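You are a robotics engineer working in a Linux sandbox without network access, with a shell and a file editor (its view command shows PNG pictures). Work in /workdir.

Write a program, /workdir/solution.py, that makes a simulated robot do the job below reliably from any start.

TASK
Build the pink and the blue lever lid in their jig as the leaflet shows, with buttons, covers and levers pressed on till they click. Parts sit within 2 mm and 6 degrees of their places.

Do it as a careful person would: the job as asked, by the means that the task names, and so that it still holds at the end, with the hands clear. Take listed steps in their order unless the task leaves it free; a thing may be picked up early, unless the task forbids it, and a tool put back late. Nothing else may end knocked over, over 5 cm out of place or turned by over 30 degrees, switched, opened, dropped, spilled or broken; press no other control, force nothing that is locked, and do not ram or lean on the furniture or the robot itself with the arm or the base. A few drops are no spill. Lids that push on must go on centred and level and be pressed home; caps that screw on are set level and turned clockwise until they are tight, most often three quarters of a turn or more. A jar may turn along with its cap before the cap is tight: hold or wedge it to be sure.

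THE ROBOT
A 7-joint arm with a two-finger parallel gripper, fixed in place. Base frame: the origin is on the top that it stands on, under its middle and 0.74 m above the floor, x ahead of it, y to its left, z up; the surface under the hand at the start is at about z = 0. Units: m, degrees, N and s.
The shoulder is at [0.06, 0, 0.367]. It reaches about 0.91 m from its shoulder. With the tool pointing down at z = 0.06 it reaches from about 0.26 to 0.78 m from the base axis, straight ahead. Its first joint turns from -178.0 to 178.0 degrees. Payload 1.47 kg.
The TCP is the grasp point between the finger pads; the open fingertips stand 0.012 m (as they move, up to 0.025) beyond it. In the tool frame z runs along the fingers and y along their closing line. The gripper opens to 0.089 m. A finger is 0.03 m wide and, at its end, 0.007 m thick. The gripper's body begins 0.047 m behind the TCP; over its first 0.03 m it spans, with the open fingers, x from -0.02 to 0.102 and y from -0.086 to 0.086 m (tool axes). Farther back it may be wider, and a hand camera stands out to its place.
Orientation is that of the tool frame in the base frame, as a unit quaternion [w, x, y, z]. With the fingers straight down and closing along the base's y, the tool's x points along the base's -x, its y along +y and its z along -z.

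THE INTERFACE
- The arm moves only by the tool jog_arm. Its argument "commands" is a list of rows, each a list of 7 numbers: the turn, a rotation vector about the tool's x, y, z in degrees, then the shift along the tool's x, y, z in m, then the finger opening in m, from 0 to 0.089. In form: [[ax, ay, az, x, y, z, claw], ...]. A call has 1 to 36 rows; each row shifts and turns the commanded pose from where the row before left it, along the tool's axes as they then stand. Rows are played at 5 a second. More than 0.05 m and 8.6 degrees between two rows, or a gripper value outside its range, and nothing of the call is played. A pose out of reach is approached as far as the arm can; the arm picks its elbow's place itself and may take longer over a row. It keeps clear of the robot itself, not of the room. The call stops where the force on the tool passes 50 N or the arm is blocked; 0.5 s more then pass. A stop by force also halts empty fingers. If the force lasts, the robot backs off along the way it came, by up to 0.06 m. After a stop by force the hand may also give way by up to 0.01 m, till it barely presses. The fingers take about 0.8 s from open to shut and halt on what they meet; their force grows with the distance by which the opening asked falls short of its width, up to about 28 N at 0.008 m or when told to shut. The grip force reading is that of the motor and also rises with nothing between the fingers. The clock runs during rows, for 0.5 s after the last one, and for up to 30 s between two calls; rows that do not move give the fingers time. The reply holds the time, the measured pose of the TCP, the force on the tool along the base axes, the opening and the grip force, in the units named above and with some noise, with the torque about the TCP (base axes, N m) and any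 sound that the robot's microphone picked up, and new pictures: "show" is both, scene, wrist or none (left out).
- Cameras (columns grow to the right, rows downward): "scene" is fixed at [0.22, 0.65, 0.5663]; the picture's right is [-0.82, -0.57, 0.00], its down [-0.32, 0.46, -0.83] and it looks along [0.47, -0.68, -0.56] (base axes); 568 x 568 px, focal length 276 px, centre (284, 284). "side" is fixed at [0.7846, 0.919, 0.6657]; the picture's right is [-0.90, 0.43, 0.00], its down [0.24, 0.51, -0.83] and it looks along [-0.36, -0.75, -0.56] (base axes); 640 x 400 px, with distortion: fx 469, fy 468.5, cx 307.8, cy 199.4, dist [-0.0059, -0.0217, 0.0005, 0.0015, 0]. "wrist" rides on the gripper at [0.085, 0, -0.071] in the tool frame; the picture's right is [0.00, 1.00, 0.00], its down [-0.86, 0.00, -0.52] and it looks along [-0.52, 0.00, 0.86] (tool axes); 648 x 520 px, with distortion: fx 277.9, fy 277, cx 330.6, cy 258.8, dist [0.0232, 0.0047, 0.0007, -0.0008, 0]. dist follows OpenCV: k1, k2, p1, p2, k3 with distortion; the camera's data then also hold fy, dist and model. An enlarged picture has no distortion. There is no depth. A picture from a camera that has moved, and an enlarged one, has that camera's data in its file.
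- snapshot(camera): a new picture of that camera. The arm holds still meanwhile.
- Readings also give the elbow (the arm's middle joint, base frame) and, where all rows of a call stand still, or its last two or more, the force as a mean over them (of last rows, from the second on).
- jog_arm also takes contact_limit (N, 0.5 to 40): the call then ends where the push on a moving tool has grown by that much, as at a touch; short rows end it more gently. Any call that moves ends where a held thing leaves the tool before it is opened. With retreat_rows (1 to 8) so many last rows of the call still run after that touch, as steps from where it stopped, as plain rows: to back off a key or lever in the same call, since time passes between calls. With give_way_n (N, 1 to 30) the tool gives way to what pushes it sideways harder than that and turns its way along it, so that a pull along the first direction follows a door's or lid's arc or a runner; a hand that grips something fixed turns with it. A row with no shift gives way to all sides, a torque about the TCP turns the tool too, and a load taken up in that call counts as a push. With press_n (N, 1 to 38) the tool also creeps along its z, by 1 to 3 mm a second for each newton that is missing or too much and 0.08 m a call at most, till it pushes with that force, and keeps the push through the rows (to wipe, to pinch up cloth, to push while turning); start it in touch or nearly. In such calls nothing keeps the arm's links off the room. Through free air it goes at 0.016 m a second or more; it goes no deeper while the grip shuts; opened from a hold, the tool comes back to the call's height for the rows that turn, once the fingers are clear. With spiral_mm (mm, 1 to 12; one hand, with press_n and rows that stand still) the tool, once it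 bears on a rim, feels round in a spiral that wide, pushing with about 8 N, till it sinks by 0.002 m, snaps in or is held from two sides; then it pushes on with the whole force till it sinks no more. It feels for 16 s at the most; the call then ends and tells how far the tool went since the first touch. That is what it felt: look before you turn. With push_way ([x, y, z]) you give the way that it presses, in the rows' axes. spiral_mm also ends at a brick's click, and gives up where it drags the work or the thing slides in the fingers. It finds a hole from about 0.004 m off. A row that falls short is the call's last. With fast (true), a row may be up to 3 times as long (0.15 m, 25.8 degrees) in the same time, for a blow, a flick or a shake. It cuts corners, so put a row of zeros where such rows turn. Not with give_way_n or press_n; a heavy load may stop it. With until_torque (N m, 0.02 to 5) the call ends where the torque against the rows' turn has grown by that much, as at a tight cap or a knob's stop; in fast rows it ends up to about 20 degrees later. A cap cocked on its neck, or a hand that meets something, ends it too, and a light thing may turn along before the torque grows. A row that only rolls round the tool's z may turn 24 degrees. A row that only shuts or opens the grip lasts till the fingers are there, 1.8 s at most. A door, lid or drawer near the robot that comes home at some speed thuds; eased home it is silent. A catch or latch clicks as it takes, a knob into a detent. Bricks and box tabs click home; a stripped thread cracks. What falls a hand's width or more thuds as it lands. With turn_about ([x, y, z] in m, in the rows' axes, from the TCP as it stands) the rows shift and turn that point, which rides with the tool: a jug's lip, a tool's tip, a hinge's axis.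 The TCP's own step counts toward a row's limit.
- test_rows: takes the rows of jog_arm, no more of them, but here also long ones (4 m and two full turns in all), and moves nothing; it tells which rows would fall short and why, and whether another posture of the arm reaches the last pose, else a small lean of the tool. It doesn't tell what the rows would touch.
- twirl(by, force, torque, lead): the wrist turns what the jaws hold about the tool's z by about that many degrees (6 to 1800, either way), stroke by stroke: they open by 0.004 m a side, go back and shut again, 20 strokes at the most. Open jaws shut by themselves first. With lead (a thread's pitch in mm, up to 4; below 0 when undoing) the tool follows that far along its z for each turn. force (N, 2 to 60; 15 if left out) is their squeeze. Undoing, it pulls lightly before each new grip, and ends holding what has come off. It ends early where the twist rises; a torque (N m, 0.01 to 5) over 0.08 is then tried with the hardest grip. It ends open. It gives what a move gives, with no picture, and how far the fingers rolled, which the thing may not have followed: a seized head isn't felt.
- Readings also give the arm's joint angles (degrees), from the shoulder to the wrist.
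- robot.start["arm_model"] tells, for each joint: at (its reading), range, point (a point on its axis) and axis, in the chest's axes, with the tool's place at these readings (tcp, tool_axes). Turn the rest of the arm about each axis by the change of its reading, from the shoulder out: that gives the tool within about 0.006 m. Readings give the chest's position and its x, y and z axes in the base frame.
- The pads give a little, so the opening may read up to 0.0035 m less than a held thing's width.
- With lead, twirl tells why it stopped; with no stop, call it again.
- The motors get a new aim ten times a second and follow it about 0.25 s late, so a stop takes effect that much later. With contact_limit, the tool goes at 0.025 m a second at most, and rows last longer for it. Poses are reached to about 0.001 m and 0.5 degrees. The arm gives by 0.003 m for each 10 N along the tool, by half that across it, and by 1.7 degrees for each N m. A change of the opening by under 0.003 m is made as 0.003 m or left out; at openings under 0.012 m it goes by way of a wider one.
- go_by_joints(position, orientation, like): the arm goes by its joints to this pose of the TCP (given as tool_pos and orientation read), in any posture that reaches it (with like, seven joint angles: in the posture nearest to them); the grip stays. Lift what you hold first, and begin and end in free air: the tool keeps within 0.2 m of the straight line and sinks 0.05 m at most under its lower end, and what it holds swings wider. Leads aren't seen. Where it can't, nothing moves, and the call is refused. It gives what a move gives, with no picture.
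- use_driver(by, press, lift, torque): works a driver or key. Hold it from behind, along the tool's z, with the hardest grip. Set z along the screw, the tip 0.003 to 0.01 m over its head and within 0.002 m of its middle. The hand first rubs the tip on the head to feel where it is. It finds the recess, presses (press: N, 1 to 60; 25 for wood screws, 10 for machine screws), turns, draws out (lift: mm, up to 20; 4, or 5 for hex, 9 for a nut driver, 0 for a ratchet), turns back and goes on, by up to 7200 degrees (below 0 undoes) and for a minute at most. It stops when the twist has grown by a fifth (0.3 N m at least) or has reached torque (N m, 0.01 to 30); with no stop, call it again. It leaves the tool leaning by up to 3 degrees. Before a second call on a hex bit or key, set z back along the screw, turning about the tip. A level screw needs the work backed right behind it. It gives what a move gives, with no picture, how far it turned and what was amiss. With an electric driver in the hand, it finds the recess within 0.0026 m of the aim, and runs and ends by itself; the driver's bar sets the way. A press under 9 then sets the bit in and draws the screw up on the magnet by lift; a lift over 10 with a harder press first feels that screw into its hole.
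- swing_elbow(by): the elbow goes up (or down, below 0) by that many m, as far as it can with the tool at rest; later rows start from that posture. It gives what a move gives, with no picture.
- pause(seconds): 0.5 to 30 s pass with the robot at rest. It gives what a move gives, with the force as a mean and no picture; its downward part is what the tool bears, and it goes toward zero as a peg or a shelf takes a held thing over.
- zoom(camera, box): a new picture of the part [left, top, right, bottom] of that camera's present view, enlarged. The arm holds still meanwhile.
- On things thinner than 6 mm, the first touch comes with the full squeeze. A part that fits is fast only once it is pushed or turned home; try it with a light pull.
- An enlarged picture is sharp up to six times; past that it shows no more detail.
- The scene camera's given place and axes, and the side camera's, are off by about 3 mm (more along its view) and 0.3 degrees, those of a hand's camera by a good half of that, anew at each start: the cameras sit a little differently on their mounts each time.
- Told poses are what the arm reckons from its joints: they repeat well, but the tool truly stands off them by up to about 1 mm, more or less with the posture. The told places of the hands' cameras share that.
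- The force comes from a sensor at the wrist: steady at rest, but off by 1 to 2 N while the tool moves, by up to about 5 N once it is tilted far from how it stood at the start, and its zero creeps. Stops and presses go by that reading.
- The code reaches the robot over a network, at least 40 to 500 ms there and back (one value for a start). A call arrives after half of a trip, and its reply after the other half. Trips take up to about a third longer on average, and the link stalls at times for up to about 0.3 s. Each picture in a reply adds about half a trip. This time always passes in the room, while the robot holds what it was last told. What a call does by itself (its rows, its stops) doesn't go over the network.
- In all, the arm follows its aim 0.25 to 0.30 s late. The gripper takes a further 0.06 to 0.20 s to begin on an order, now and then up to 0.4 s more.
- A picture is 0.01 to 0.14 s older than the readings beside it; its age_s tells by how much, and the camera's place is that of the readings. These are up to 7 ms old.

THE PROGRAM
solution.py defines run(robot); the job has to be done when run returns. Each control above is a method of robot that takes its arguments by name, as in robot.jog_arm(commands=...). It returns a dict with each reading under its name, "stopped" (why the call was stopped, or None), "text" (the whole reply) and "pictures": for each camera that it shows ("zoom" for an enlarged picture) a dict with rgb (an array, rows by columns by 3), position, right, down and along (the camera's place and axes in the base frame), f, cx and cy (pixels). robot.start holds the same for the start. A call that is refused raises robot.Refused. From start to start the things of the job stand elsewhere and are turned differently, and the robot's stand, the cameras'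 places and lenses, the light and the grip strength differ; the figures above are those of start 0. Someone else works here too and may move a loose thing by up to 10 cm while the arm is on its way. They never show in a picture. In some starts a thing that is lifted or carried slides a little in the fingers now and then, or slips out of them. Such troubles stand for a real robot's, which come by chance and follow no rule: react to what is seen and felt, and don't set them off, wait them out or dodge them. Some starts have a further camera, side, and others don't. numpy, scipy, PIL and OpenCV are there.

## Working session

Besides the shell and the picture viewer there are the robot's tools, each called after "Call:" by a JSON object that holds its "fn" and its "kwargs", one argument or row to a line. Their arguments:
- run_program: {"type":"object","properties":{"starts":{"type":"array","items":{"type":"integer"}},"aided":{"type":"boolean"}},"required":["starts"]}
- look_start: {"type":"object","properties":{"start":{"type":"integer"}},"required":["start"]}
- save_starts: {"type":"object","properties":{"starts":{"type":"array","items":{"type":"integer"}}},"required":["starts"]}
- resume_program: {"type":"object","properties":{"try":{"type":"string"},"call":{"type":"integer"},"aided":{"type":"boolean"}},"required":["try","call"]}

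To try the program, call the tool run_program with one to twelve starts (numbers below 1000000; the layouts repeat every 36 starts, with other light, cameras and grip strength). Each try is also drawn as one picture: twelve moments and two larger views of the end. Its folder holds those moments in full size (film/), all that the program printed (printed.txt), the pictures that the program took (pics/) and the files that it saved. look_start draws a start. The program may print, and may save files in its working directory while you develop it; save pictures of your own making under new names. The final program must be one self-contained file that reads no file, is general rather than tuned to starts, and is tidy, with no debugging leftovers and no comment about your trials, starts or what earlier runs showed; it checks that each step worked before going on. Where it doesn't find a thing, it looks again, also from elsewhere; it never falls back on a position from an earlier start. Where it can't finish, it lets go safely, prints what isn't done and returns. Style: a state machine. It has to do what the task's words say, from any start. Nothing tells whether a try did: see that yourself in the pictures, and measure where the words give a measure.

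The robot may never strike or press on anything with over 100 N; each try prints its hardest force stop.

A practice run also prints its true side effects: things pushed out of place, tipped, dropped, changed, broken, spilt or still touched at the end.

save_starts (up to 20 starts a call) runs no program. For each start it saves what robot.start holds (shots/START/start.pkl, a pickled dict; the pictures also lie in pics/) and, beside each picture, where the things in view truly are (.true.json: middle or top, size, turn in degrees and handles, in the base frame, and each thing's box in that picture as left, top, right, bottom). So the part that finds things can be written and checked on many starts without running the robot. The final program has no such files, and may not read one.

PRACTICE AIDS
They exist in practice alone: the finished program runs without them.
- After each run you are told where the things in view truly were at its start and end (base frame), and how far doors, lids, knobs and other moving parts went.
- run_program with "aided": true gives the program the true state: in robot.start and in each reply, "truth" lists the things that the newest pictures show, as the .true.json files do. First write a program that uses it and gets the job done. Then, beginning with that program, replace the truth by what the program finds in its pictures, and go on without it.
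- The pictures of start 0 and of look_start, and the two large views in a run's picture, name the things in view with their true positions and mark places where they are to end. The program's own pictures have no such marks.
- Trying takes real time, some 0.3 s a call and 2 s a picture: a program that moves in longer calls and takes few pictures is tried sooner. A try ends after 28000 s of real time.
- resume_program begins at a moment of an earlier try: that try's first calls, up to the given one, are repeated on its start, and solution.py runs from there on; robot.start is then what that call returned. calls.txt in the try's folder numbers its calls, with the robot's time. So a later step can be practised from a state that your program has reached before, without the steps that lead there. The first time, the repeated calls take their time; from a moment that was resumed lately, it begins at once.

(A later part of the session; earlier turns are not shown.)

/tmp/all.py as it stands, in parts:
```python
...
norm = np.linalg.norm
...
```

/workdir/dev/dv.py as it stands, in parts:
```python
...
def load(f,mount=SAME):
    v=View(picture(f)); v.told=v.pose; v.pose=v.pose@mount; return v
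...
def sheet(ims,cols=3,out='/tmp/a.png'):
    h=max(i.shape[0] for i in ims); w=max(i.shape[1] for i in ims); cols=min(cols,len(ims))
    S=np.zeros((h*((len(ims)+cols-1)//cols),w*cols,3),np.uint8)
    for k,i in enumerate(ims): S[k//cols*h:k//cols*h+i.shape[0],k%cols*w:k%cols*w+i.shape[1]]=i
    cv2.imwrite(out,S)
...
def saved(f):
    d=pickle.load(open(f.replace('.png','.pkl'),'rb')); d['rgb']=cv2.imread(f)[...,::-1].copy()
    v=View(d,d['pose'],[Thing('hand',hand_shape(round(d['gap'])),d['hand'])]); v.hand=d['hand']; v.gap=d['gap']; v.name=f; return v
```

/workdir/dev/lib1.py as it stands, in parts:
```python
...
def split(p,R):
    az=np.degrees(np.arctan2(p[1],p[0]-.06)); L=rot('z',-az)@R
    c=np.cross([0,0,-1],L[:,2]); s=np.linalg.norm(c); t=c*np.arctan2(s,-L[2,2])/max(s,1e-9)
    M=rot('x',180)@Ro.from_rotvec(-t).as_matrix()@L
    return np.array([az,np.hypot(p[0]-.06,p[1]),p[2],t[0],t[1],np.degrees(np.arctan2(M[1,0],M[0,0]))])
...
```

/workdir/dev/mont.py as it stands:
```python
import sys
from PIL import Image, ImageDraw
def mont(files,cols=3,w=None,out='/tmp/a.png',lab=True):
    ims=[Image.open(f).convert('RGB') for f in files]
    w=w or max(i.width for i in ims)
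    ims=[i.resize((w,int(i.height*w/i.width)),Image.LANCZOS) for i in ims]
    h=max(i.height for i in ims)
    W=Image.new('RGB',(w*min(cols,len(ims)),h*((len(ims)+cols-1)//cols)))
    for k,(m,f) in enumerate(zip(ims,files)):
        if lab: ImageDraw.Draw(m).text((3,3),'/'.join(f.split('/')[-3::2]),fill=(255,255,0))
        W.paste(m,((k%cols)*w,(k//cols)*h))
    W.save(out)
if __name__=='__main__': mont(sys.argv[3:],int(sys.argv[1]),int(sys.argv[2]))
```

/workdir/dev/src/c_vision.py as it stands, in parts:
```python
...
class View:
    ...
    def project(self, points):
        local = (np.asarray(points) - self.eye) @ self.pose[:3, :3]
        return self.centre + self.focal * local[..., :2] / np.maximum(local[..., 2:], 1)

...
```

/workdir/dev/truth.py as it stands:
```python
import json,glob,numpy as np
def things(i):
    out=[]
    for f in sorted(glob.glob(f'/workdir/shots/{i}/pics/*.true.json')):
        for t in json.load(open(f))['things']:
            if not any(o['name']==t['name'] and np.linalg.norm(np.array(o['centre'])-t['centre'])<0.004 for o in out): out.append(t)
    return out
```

```bash
cd /workdir; python3 dev/mont.py 3 520 runs/011_start0/pics/177_zoom.png runs/011_start0/pics/197_zoom.png runs/013_start0/pics/202_zoom.png runs/012_start0/pics/*zoom.png; ls runs/012_start0/pics; cut -c1-200 runs/012_start0/printed.txt | tail -26
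```

```text
200_zoom.json
200_zoom.png
201_zoom.json
201_zoom.png
206_zoom.json
206_zoom.png
207_zoom.json
207_zoom.png
221_zoom.json
221_zoom.png
222_zoom.json
222_zoom.png
t213 [0.2991 0.2034 0.1003] err [-0.6 -0.1  0.3] F [-0.6, 0.6, -0.4] gap 0.0179 28.3 [ 31   4   8 161  -1  16 -95] 
t214 [0.2999 0.2034 0.092 ] err [ 0.2 -0.1 12. ] F [-0.5, 0.6, -0.1] gap 0.0179 28.0 [ 31   6   8 160  -2  14 -94] ["stopped in row 5: the force on the tool changed by as much as was asked; the comman
t216 [0.3    0.2034 0.0919] err [ 0.1  0.  -0.1] F [-0.5, 0.6, -0.4] gap 0.0347 0.1 [ 31   6   8 160  -2  14 -94] ['mean force: [-0.48, 0.58, -0.36]']
t217 [0.2995 0.203  0.1205] err [-0.4 -0.4  0.5] F [-0.3, 0.5, -0.3] gap 0.0347 0.1 [ 31  -1  10 161   2  20 -96] 
t218 [0.3331 0.1697 0.1199] err [-0.2 -0.3 -0.1] F [-0.8, 0.8, -0.6] gap 0.0347 0.1 [  27    0    5  159    1   21 -105] 
t222 [0.3406 0.1629 0.1201] err [ 0.2 -0.   0.1] F [-0.6, 0.9, -0.5] gap 0.0 22.6 [ 25   0   5 159   0  21 -16] 
t223 [0.3398 0.1622 0.1002] err [-0.6 -0.7  0.2] F [-0.5, 0.8, -0.4] gap 0.0 22.6 [ 25   5   5 159  -1  16 -15] 
DOWN
t224 [0.3398 0.1627 0.0993] err [-0.6 -0.2 19.3] F [-0.7, 0.5, 0.1] gap 0.0 22.8 [ 25   5   5 159  -1  16 -15] ["stopped in row 2: the force on the tool changed by as much as was asked; the commanded 
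PRESS 5
t226 [0.341  0.1624 0.099 ] err [ 1.2 -0.3 -0.3] F [-1.2, -1.3, 5.1] gap 0.0 22.4 [ 25   5   4 159  -1  16 -14] ['mean force: [-1.34, -1.27, 5.16]']
PRESS 10
t228 [0.3413 0.1624 0.0989] err [ 0.3  0.  -0.1] F [-1.3, -2.4, 10.0] gap 0.0 21.8 [ 25   5   4 159  -2  16 -14] ['mean force: [-1.32, -2.21, 9.17]']
PRESS 15
t229 [0.3415 0.1625 0.0988] err [ 0.2  0.1 -0.1] F [-3.5, -3.2, 15.8] gap 0.0 21.8 [ 25   5   4 159  -2  16 -14] ['mean force: [-3.18, -3.13, 14.97]']
PRESS 20
t231 [0.3418 0.1627 0.099 ] err [0.3 0.2 0.2] F [-5.2, -4.4, 21.5] gap 0.0 22.1 [ 25   6   4 159  -2  16 -14] ['mean force: [-4.77, -4.05, 20.07]']
PRESS 25
t233 [0.3421 0.1629 0.099 ] err [0.3 0.2 0. ] F [-6.6, -5.2, 27.1] gap 0.0 22.1 [ 25   6   4 158  -2  16 -14] ['mean force: [-6.03, -4.64, 24.94]']
PRESS 30
t235 [0.3421 0.1628 0.0989] err [ 0.  -0.1 -0.1] F [-7.0, -5.0, 29.2] gap 0.0 22.3 [ 25   6   4 159  -2  16 -14] ['mean force: [-7.08, -5.08, 29.45]']
PRESS 38
t237 [0.3429 0.1631 0.0989] err [0.8 0.3 0. ] F [-9.2, -6.3, 37.7] gap 0.0 22.5 [ 25   6   4 158  -2  16 -14] ['mean force: [-9.18, -6.32, 37.36]']
PRESS 5
t239 [0.341  0.1632 0.0992] err [-1.9  0.1  0.3] F [-1.2, -1.3, 7.2] gap 0.0 22.4 [ 25   5   5 159  -2  16 -14] ['mean force: [-1.49, -1.03, 8.32]']
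t240 [0.3392 0.1621 0.117 ] err [-1.8 -1.1 -3. ] F [-0.6, 0.8, -0.9] gap 0.0 22.4 [ 25   1   5 159   0  20 -15] 
```

View /tmp/a.png

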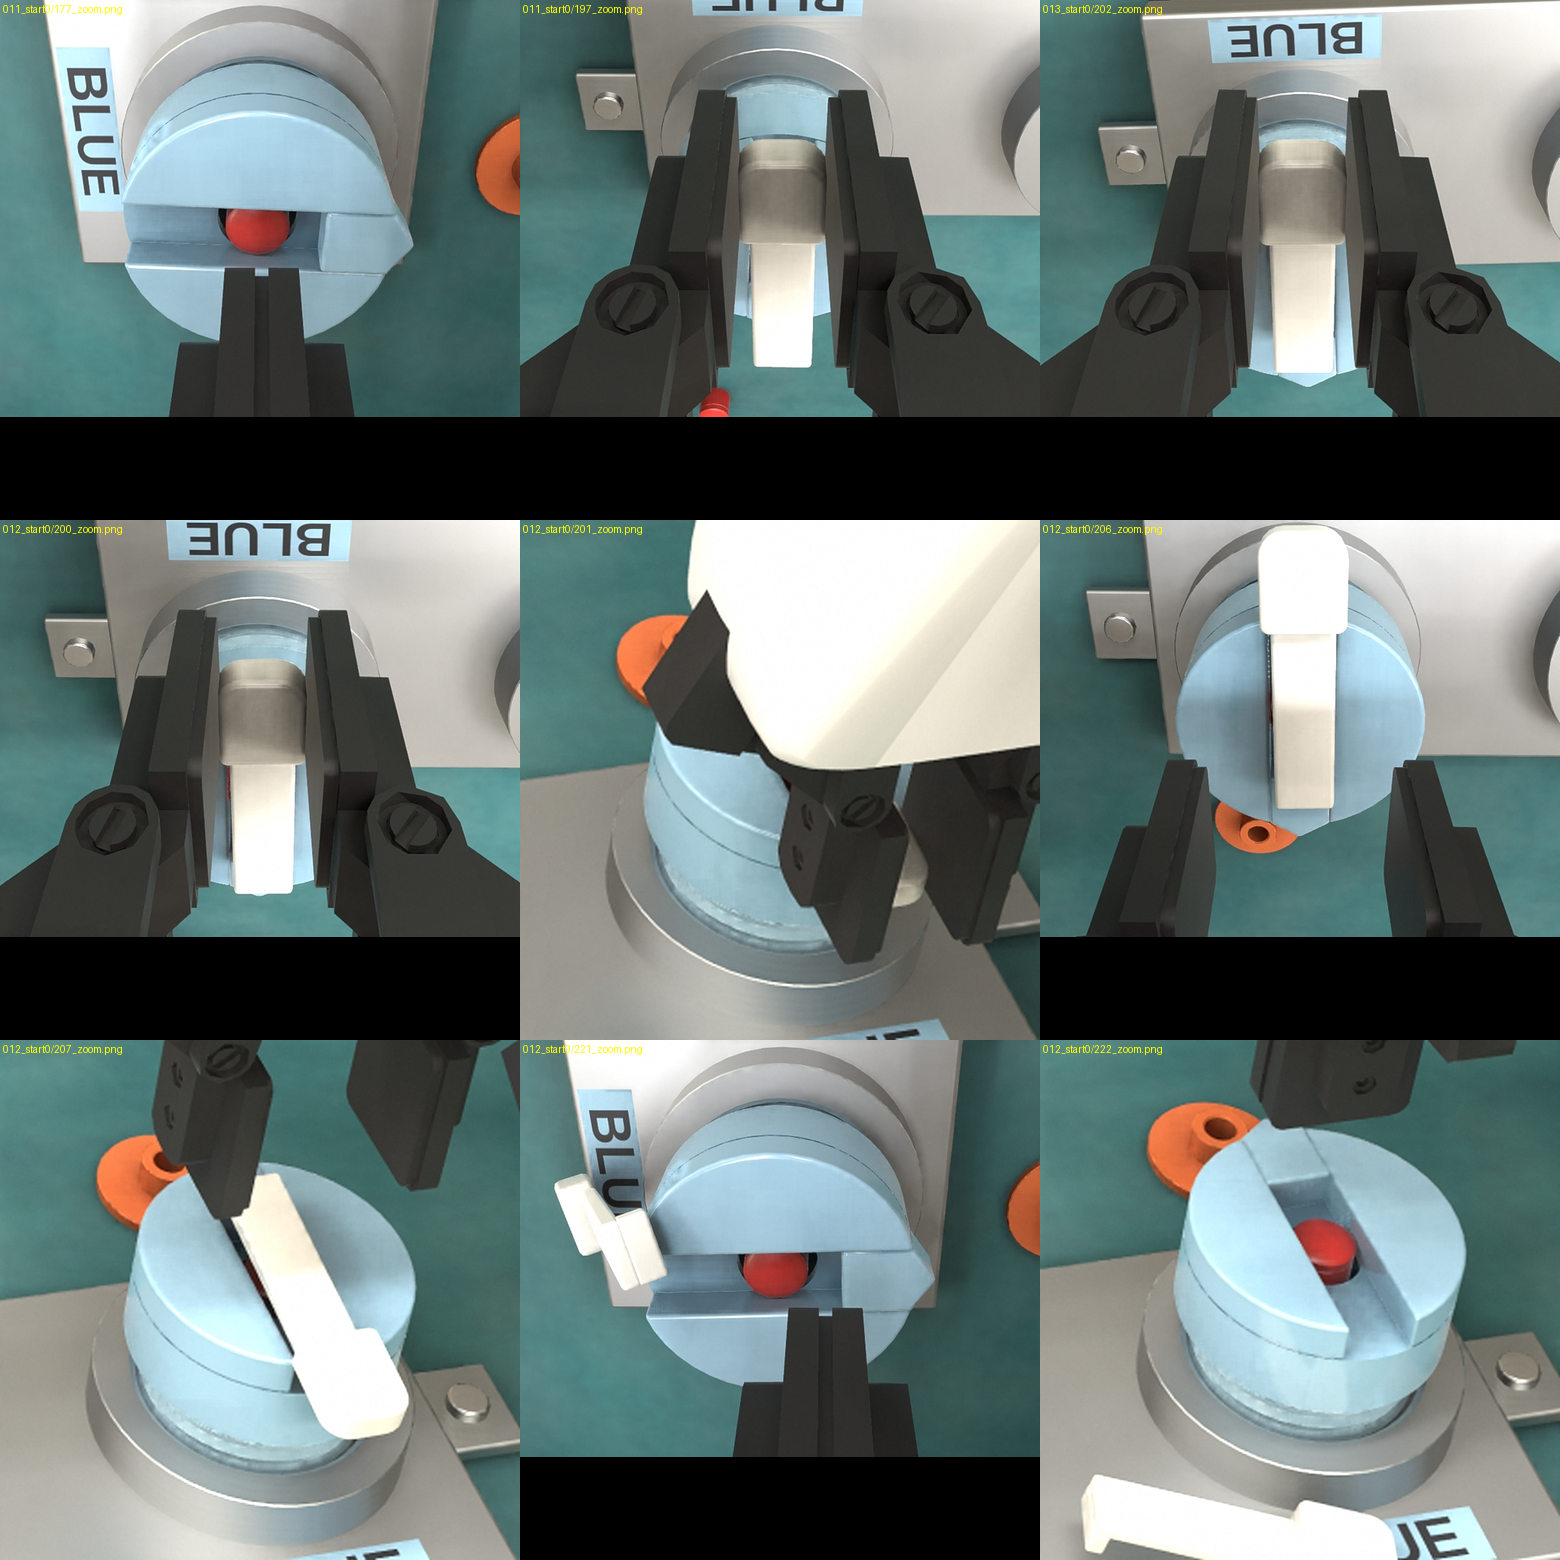

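```bash
cd /workdir; sed -n '/^def run/,$p' runs/014_start0/solution.py | cut -c1-220 | tail -22;  cut -c1-150 runs/014_start0/printed.txt | tail -32; ls runs/014_start0/pics | tail -20; python3 dev/mont.py 3 420 $(ls runs/014_start0/pics/2*zoom.png | tail -6)
```

```text
    def go(T,**kw): return a.line(T[:3,3]/1000,T[:3,:3],**kw)
    def press(n,rows=6,**kw):
        print('PRESS',n); r=a.play([(a.ap,a.aR)]*rows,press_n=n,**kw); return r
    show=lambda T:np.r_[place_of(T),turn_of(T)].round(2)
    C=frame((333.64,170.78,38.34),(0,0,-46.94))
    def look(L,spread,gap):
        v=View(a.zoom_at(a.p+a.R@[-.02,0,.03],90)['pictures']['zoom'],M); h=H()
        f=fit(LEVER,L,[v],spread,[(Shape(finger_pieces(gap)),h)],axes=h); print('lever',show(inverse(C)@f.pose),f.support,show(inverse(h)@v.told)); return f.pose
    L=look(frame((324.21,181.73,80.56),(-1.59,-4.1,-44.54)),(3,.3,1.5,.5,2,.5),18); G=inverse(L)@H()
    C=C@turned(Z,2.1)
    for dy in (0,.6,-.6,1.2,-1.2):
        go(C@frame((-20.2,dy,35))@G); go(C@frame((-20.2,dy,34))@G); L=look(H()@inverse(G),(1,.3,1,.5,1,.5),18); G=inverse(L)@H()
        go(C@frame((-20.2,dy,21))@G,step=.003,contact_limit=2); at=inverse(C)@H()@inverse(G); print('at',show(at))
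        if at[2,3]<25: break
    a.by(a.aR@[-.0012,0,0]); L=look(H()@inverse(G),(1,.3,1,.5,1,.5),18)
    a.shut(.035); a.z(.12); look(L,(2,1,2,2,5,2),35); a.zoom_fixed('scene',N+[0,0,.06],24)
    P=moved(C,[9,0,0])/1000
    a.hop([P[0],P[1],.1],down(225),h=.12,grip=0); print('DOWN');a.z(.08,step=.003,contact_limit=3)
    for n in (5,10,15,20,25,30,38):
        if 'heard' in press(n): break
    press(5)
    a.z(.12); look(L,(2,1,2,2,5,2),0); a.zoom_fixed('scene',N+[0,0,.05],24)
lever [-14.71   0.35  42.59   0.16  -5.54   2.29] 0.5867360599082343 [ 84.47   0.78 -70.28 -24.32 -24.35  87.43]
t213 [0.2975 0.2053 0.1007] err [ 0.1 -0.4  0.2] F [-0.5, 0.6, -0.4] gap 0.0179 28.1 [  29    4   11  160   15   18 -110] 
t214 [0.2977 0.2053 0.0996] err [ 0.3 -0.4  0.1] F [-0.6, 0.5, -0.4] gap 0.0179 27.8 [  29    4   11  160   15   18 -110] 
lever [-19.71   0.26  34.32  -0.21  -0.01   0.34] 0.5871809364126099 [ 84.67   1.37 -70.5  -24.31 -24.46  87.54]
t216 [0.2976 0.2052 0.0891] err [ 0.4 -0.3  2.8] F [-0.3, 0.4, -0.3] gap 0.0179 28.4 [  29    7   11  160   16   15 -110] ["stopped in row 5: the forc
at [-19.72   0.11  23.8   -0.1    0.03   0.23]
t217 [0.2975 0.2051 0.0891] err [-0.9  0.7  0.1] F [-0.4, 0.5, -0.5] gap 0.0179 28.3 [  29    7   11  160   16   15 -110] 
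lever [-19.7   -0.4   24.31  -0.09  -0.62  -0.09] 0.6799002882608458 [ 84.51   0.92 -70.5  -24.38 -24.39  87.58]
t219 [0.2976 0.2048 0.089 ] err [-0.8  0.4  0. ] F [-0.7, 0.6, -0.5] gap 0.0347 0.0 [  29    7   11  160   17   15 -111] ['mean force: [-0.59, 0.55, -
t219 [0.2978 0.2036 0.12  ] err [-0.6 -0.8  0. ] F [-0.7, 0.7, -0.6] gap 0.0347 0.1 [  28   -1   11  160   15   22 -110] 
lever [-19.78  -1.15  21.36  -1.08  -5.66   0.59] 0.6284937720100475 [ 84.52   1.14 -70.59 -24.36 -24.32  87.43]
t223 [0.3394 0.1642 0.1198] err [-0.6 -0.2 -0.2] F [-0.5, 0.7, -0.5] gap 0.0 22.6 [ 23   0   8 159   1  20 -15] 
t224 [0.3394 0.1649 0.0998] err [-0.6  0.5 -0.2] F [-0.5, 0.7, -0.5] gap 0.0 22.5 [ 23   5   7 159  -1  16 -14] 
DOWN
t226 [0.34   0.1649 0.0912] err [-0.   0.5 11.2] F [-0.5, 0.7, 0.0] gap 0.0 21.9 [ 23   7   7 158  -2  14 -13] ["stopped in row 5: the force on the to
PRESS 5
t228 [0.3401 0.1648 0.091 ] err [ 0.1 -0.1 -0.2] F [-0.9, 0.6, 4.9] gap 0.0 22.1 [ 23   8   7 158  -3  14 -13] ['mean force: [-1.17, 0.3, 4.89]']
PRESS 10
t230 [0.3402 0.1648 0.0909] err [ 0.1  0.  -0.1] F [-2.6, -0.3, 10.2] gap 0.0 22.1 [ 23   8   7 158  -3  14 -13] ['mean force: [-2.45, -0.16, 9.59]']
PRESS 15
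t231 [0.3403 0.1649 0.0908] err [ 0.1  0.1 -0.1] F [-4.5, -1.2, 16.1] gap 0.0 22.1 [ 23   8   7 158  -3  14 -13] ['mean force: [-4.15, -1.03, 14.98]']
PRESS 20
t233 [0.3405 0.1649 0.0907] err [ 0.2  0.  -0.1] F [-5.5, -1.7, 19.1] gap 0.0 22.4 [ 23   8   7 158  -3  14 -13] ['mean force: [-5.58, -1.83, 19.54]']
PRESS 25
t235 [0.3407 0.165  0.0904] err [ 0.2  0.1 -0.3] F [-7.2, -2.9, 25.2] gap 0.0 21.7 [ 23   8   7 158  -3  14 -12] ['mean force: [-6.85, -3.25, 24.81]']
PRESS 30
t237 [0.3406 0.165  0.0897] err [-0.1  0.  -0.7] F [-7.9, -3.2, 27.8] gap 0.0 21.5 [ 23   8   7 158  -3  14 -12] ['mean force: [-8.05, -3.87, 28.87]',
PRESS 5
t239 [0.3404 0.1649 0.0898] err [-0.2 -0.1  0.1] F [-1.5, 0.6, 7.5] gap 0.0 22.2 [ 23   8   7 158  -3  14 -13] ['mean force: [-1.35, 0.66, 6.86]']
t240 [0.3388 0.1648 0.1178] err [-1.6 -0.1 -2.2] F [-0.6, 0.6, -0.7] gap 0.0 22.6 [ 22   1   8 159   0  20 -15] 
lever [-19.82  -0.78  22.23   0.52   0.71   0.08] 0.5184286357247083 [ 86.71   0.22 -69.9  -24.52 -24.39  87.48]
199_zoom.json
199_zoom.png
202_zoom.json
202_zoom.png
205_zoom.json
205_zoom.png
208_zoom.json
208_zoom.png
209_zoom.json
209_zoom.png
223_zoom.json
223_zoom.png
224_zoom.json
224_zoom.png
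```

View /tmp/a.png

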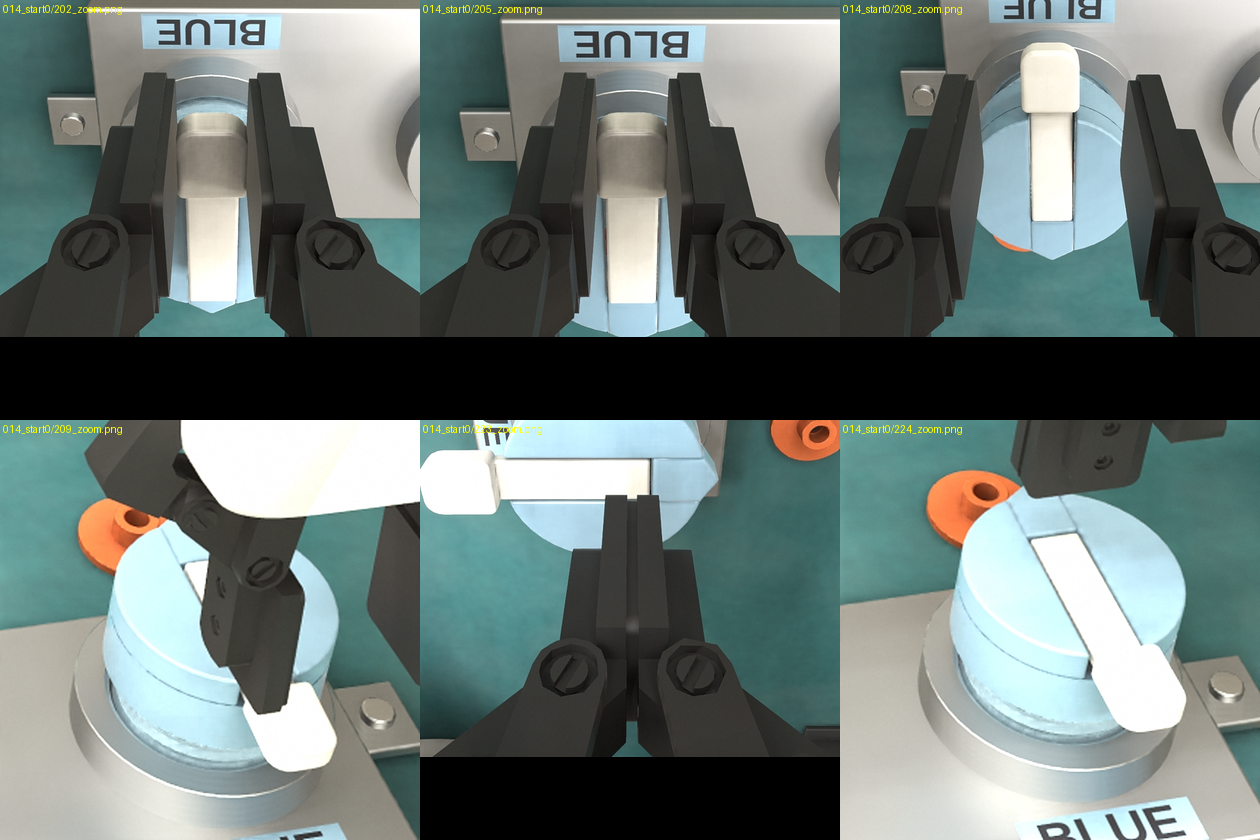

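```bash
cd /workdir/dev; python3 -c "
from truth import things
import numpy as np
print(things(4)[0])
for i in range(18):
    T=things(i)
    for t in T:
        odd={k:v for k,v in t.items() if k not in ('name','centre','size','yaw','box','top','handles')}
        c=np.array(t['centre'])*1000
        if t['name']=='lid lever' and c[2]>6.5:
            near=sorted([(round(np.linalg.norm((np.array(o['centre'])*1000-c)[:2])),o['name']) for o in T if o is not t])[:2]
            print(i,c.round(),np.array(t['size'])*1000,t['yaw'],odd,near)
    print(i,len(T),end='; ')
"; python3 - <<'E'
import pickle
J=pickle.load(open('/workdir/dev/jigs.pkl','rb')); print(type(J),list(J)[:20] if isinstance(J,dict) else len(J))
L=pickle.load(open('/workdir/dev/leaflets.pkl','rb')); print(type(L),len(L))
E
cat /workdir/dev/t7.py
```

```text
{'name': 'lid valve', 'centre': [0.367, -0.339, 0.023], 'size': [0.035, 0.035, 0.046], 'yaw': -120.0, 'tilt': 0, 'foot_top_z': [0.0, 0.046], 'box': [264, 260, 273, 272]}
0 15; 1 [444.  35.   8.] [66. 18. 14.] -83.0 {'tilt': 90, 'foot_top_z': [-0.002, 0.019]} [(100, 'valve seal'), (121, 'valve button')]
1 15; 2 [ 261. -318.   18.] [66. 18. 14.] -45.0 {'tilt': 0, 'foot_top_z': [0.011, 0.025]} [(68, 'lid cover'), (73, 'valve button')]
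2 15; 3 15; 4 15; 5 [479. 379.  10.] [66. 18. 14.] -58.0 {'tilt': 15, 'foot_top_z': [-0.005, 0.026]} [(128, 'lid cover'), (196, 'lid valve')]
5 13; 6 15; 7 14; 8 15; 9 15; 10 [226. -70.  18.] [66. 18. 14.] -45.0 {'tilt': 0, 'foot_top_z': [0.011, 0.025]} [(92, 'lid cover'), (104, 'valve spring')]
10 14; 11 14; 12 14; 13 14; 14 15; 15 14; 16 [229. 114.  12.] [66. 18. 14.] -110.0 {'tilt': 8, 'foot_top_z': [0.0, 0.023]} [(101, 'valve spring'), (134, 'lid valve')]
16 14; 17 14; <class 'dict'> [0, 10, 13, 2, 3, 4, 1]
<class 'dict'> 18
from dv import *
from truth import things
ims=[]; J={}
for d in sorted(glob.glob('/workdir/runs/016_start*'))+['/workdir/runs/015_start1']:
    i=int(d.split('start')[1]); L=pickle.load(open(d+'/leaflet.pkl','rb'))
    for f in sorted(glob.glob(d+'/v*.png')):
        v=saved(f); t=time.time()
        r=sightings(v,[JIG_KIND],[(LEAFLET,L),(STAND,SAME)],L)
        if r:
            print(f[14:],[(show(inverse(L)@x.pose),x.info) for x in r],round(time.time()-t,1))
            ims.append(overlay(v,[x.screen for x in r],.7,f[14:]))
            if i not in J or r[0].info[1]*r[0].info[2]>J[i][0]: J[i]=(r[0].info[1]*r[0].info[2],r[0].pose)
pickle.dump({i:p for i,(s,p) in J.items()},open('jigs.pkl','wb'))
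sheet(ims,5)
```

```bash
cd /workdir/dev; cat > t9.py <<'E'
from dv import *
from truth import things
ims=[]
for d in sorted(glob.glob('/workdir/runs/016_start*'))+['/workdir/runs/015_start1']:
    i=int(d.split('start')[1]); T=things(i)
    for t in T:
        c=np.array(t['centre'])*1000
        if t['name']=='valve spring' or (t['name']=='lid lever' and (c[2]>6.5 or t['tilt']>6)):
            n=0
            for f in sorted(glob.glob(d+'/v*.png')):
                v=saved(f); u=v.project(c).astype(int); h=24 if 'spring' in t['name'] else 64
                if (u>h).all() and (u<v.size-h).all() and n<2:
                    n+=1; im=cv2.resize(v.rgb[u[1]-h:u[1]+h,u[0]-h:u[0]+h,::-1],(192,192),interpolation=cv2.INTER_CUBIC)
                    cv2.putText(im,f'{i} {f[-7:-4]}',(3,14),0,.5,(0,255,255),1); ims.append(im)
sheet(ims,8)
E
python3 t9.py
```

```text
(no output)
```

View /tmp/a.png

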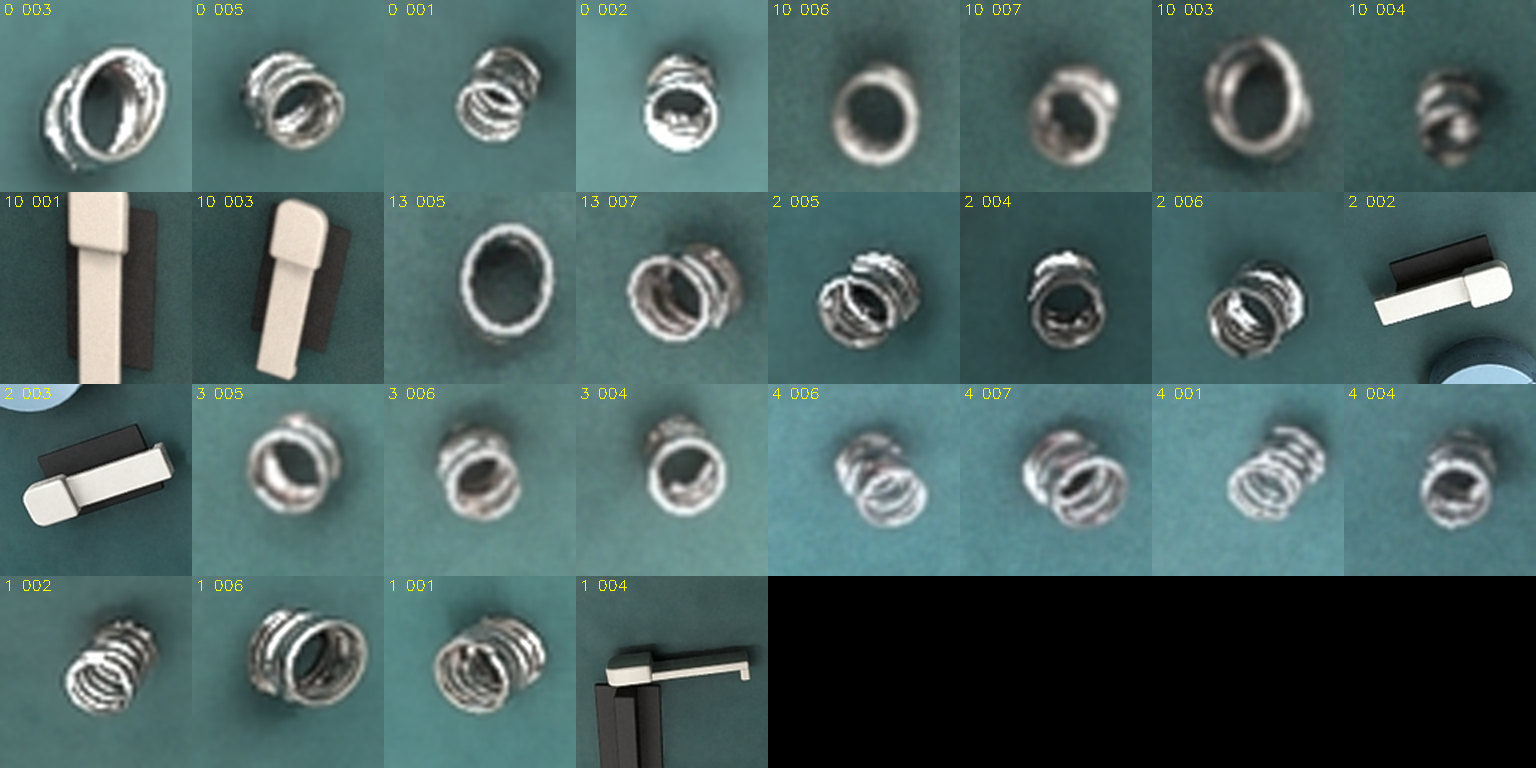

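```bash
cd /workdir; grep -v '^$' runs/007_start0/printed.txt | grep -A3 -E 'DOWN|VALVE|SEAL|STOPPER|SPRING' | grep -E 'DOWN|stopped|VALVE|SEAL|STOPPER|SPRING' | cut -c1-150; grep -A9 -E 'DOWN' runs/011_start0/printed.txt | cut -c1-125; grep -h heard runs/0*/printed.txt | grep -o "heard[^']*" | sort | uniq -c
```

```text
VALVE
DOWN
t24 [0.334  0.1695 0.0681] err [-0.  -0.4 16.1] F [-0.2, 0.0, 0.7] gap 0.0067 27.8 [  35   13   -2  158    3    9 -105] ["joints allow a turn about th
SEAL
DOWN
t44 [0.3331 0.1699 0.0855] err [-0.2  0.7 45.5] F [-0.3, 0.1, 0.3] gap 0.0136 28.1 [  34    8   -2  159    1   13 -104] ["joints allow a turn about th
STOPPER
DOWN
t76 [0.3332 0.1696 0.0536] err [ 0.4 -0.6  8.6] F [-0.5, 0.3, 0.3] gap 0.0504 27.3 [ 31  16   0 158  -3   6  34] ["joints allow a turn about the tool'
SPRING
DOWN
t102 [0.3326 0.1701 0.0601] err [0.9 0.4 5.1] F [-0.1, 0.3, 0.3] gap 0.0125 27.6 [ 34  15  -2 158   5   7  28] ["joints allow a turn about the tool's 
DOWN
t120 [0.3334 0.1705 0.076 ] err [0.6 0.9 6. ] F [-0.3, 0.3, 1.4] gap 0.0141 27.5 [ 27  11   4 159  -3  10  -6] ["stopped in r
PRESS 5
t122 [0.3339 0.1708 0.0758] err [ 0.5  0.3 -0.2] F [-0.6, 0.1, 5.1] gap 0.0141 28.1 [ 27  11   4 158  -3  10  -6] ['mean forc
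t123 [0.3337 0.1707 0.0759] err [-0.2 -0.1  0.1] F [-0.2, 0.3, -0.2] gap 0.0192 0.0 [ 27  11   4 158  -3  10  -6] ['mean forc
t124 [0.3326 0.1698 0.1189] err [-1.3 -1.  -1.1] F [-0.4, 0.4, -0.4] gap 0.0192 0.0 [ 26   0   6 160   0  20  -9] 
t125 [0.3331 0.1702 0.1196] err [-0.8 -0.6 -1.4] F [-0.3, 0.5, -0.4] gap 0.0192 0.0 [ 26   0   6 160   0  20  -9] 
joints [0.3331 0.1702 0.1195] [26.2, 0.1, 5.7, 159.5, 0.4, 20.3, -8.6]
t127 [0.3333 0.1704 0.1207] err [0.  0.4 0.7] F [-0.3, 0.3, -0.3] gap 0.0 22.3 [ 26   0   6 160   0  20  -9] 
t128 [0.3334 0.1702 0.0962] err [0.1 0.2 0.2] F [-0.3, 0.3, -0.1] gap 0.0 22.0 [ 26   6   5 159  -2  15  -7] 
DOWN
t130 [0.334  0.171  0.0863] err [ 0.7  1.  10.3] F [-0.5, 0.3, 0.7] gap 0.0 22.0 [ 26   8   5 159  -2  13  -6] ["stopped in r
PRESS 5
t132 [0.3338 0.1708 0.0859] err [-0.2 -0.2 -0.4] F [-0.7, 0.3, 4.7] gap 0.0 22.3 [ 26   8   5 159  -3  12  -6] ['mean force: 
PRESS 10
t134 [0.3344 0.171  0.0858] err [ 0.6  0.2 -0.1] F [-2.0, -0.5, 10.5] gap 0.0 22.1 [ 26   8   5 159  -3  12  -6] ['mean force
PRESS 15
t136 [0.3347 0.1711 0.0856] err [ 0.3  0.1 -0.2] F [-3.7, -1.4, 16.4] gap 0.0 22.6 [ 26   9   5 159  -3  12  -6] ['mean force
PRESS 20
t138 [0.3346 0.1711 0.0854] err [-0.1  0.  -0.2] F [-4.6, -1.8, 21.6] gap 0.0 21.9 [ 26   9   5 159  -3  12  -6] ['mean force
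--
DOWN
t169 [0.3337 0.1694 0.0707] err [ 0.1 -0.3 10.7] F [-0.2, -0.1, 1.5] gap 0.06 27.9 [  48   13  -12  158   15   10 -114] ["sto
PRESS 5
t171 [0.3337 0.1696 0.0706] err [ 0.   0.2 -0.1] F [0.4, -2.3, 4.0] gap 0.06 28.0 [  48   13  -13  158   15   10 -114] ['mean
t173 [0.3336 0.1694 0.0706] err [-0.1 -0.2  0. ] F [-0.3, 0.6, -0.1] gap 0.08 0.1 [  48   13  -12  158   15   10 -114] ['mean
t174 [0.3333 0.1697 0.1182] err [-0.4  0.1 -1.8] F [-0.2, 0.4, -0.1] gap 0.08 0.1 [  53    0  -21  159    0   20 -103] 
t175 [0.3335 0.1699 0.1192] err [-0.2  0.3 -1.8] F [-0.1, 0.4, -0.1] gap 0.08 0.0 [  52    0  -21  159    0   21 -103] 
joints [0.3334 0.1699 0.1191] [52.5, 0.3, -20.6, 159.2, -0.1, 20.6, -102.9]
t179 [0.3338 0.1702 0.1208] err [0.5 0.2 0.8] F [-0.3, 0.2, -0.3] gap 0.0 21.6 [ 50   0 -18 159   0  21 -13] 
t180 [0.3334 0.1698 0.1006] err [ 0.1 -0.2  0.6] F [-0.4, 0.3, -0.4] gap 0.0 21.5 [ 50   5 -17 159   6  17 -17] 
DOWN
t182 [0.3341 0.1704 0.0909] err [ 0.8  0.4 10.9] F [-0.2, 0.0, 0.9] gap 0.0 21.8 [ 49   7 -16 159   8  14 -19] ["stopped in r
PRESS 5
t184 [0.3343 0.1704 0.0908] err [ 0.2  0.  -0.1] F [-1.6, -0.9, 6.4] gap 0.0 22.1 [ 49   8 -16 159   9  14 -20] ['mean force:
PRESS 10
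t186 [0.3345 0.1704 0.0907] err [ 0.2  0.  -0.1] F [-2.7, -1.5, 9.5] gap 0.0 21.7 [ 49   8 -16 158   9  15 -20] ['mean force:
PRESS 15
t187 [0.3341 0.17   0.0898] err [-0.4 -0.4 -0.9] F [-4.2, -2.4, 13.1] gap 0.0 22.0 [ 49   8 -15 159   9  14 -20] ['mean force
PRESS 5
t189 [0.3341 0.17   0.0898] err [0. 0. 0.] F [-2.0, -1.1, 6.4] gap 0.0 21.7 [ 49   8 -15 159   9  14 -20] ['mean force: [-1.8
      1 heard
      6 heard: snap
```

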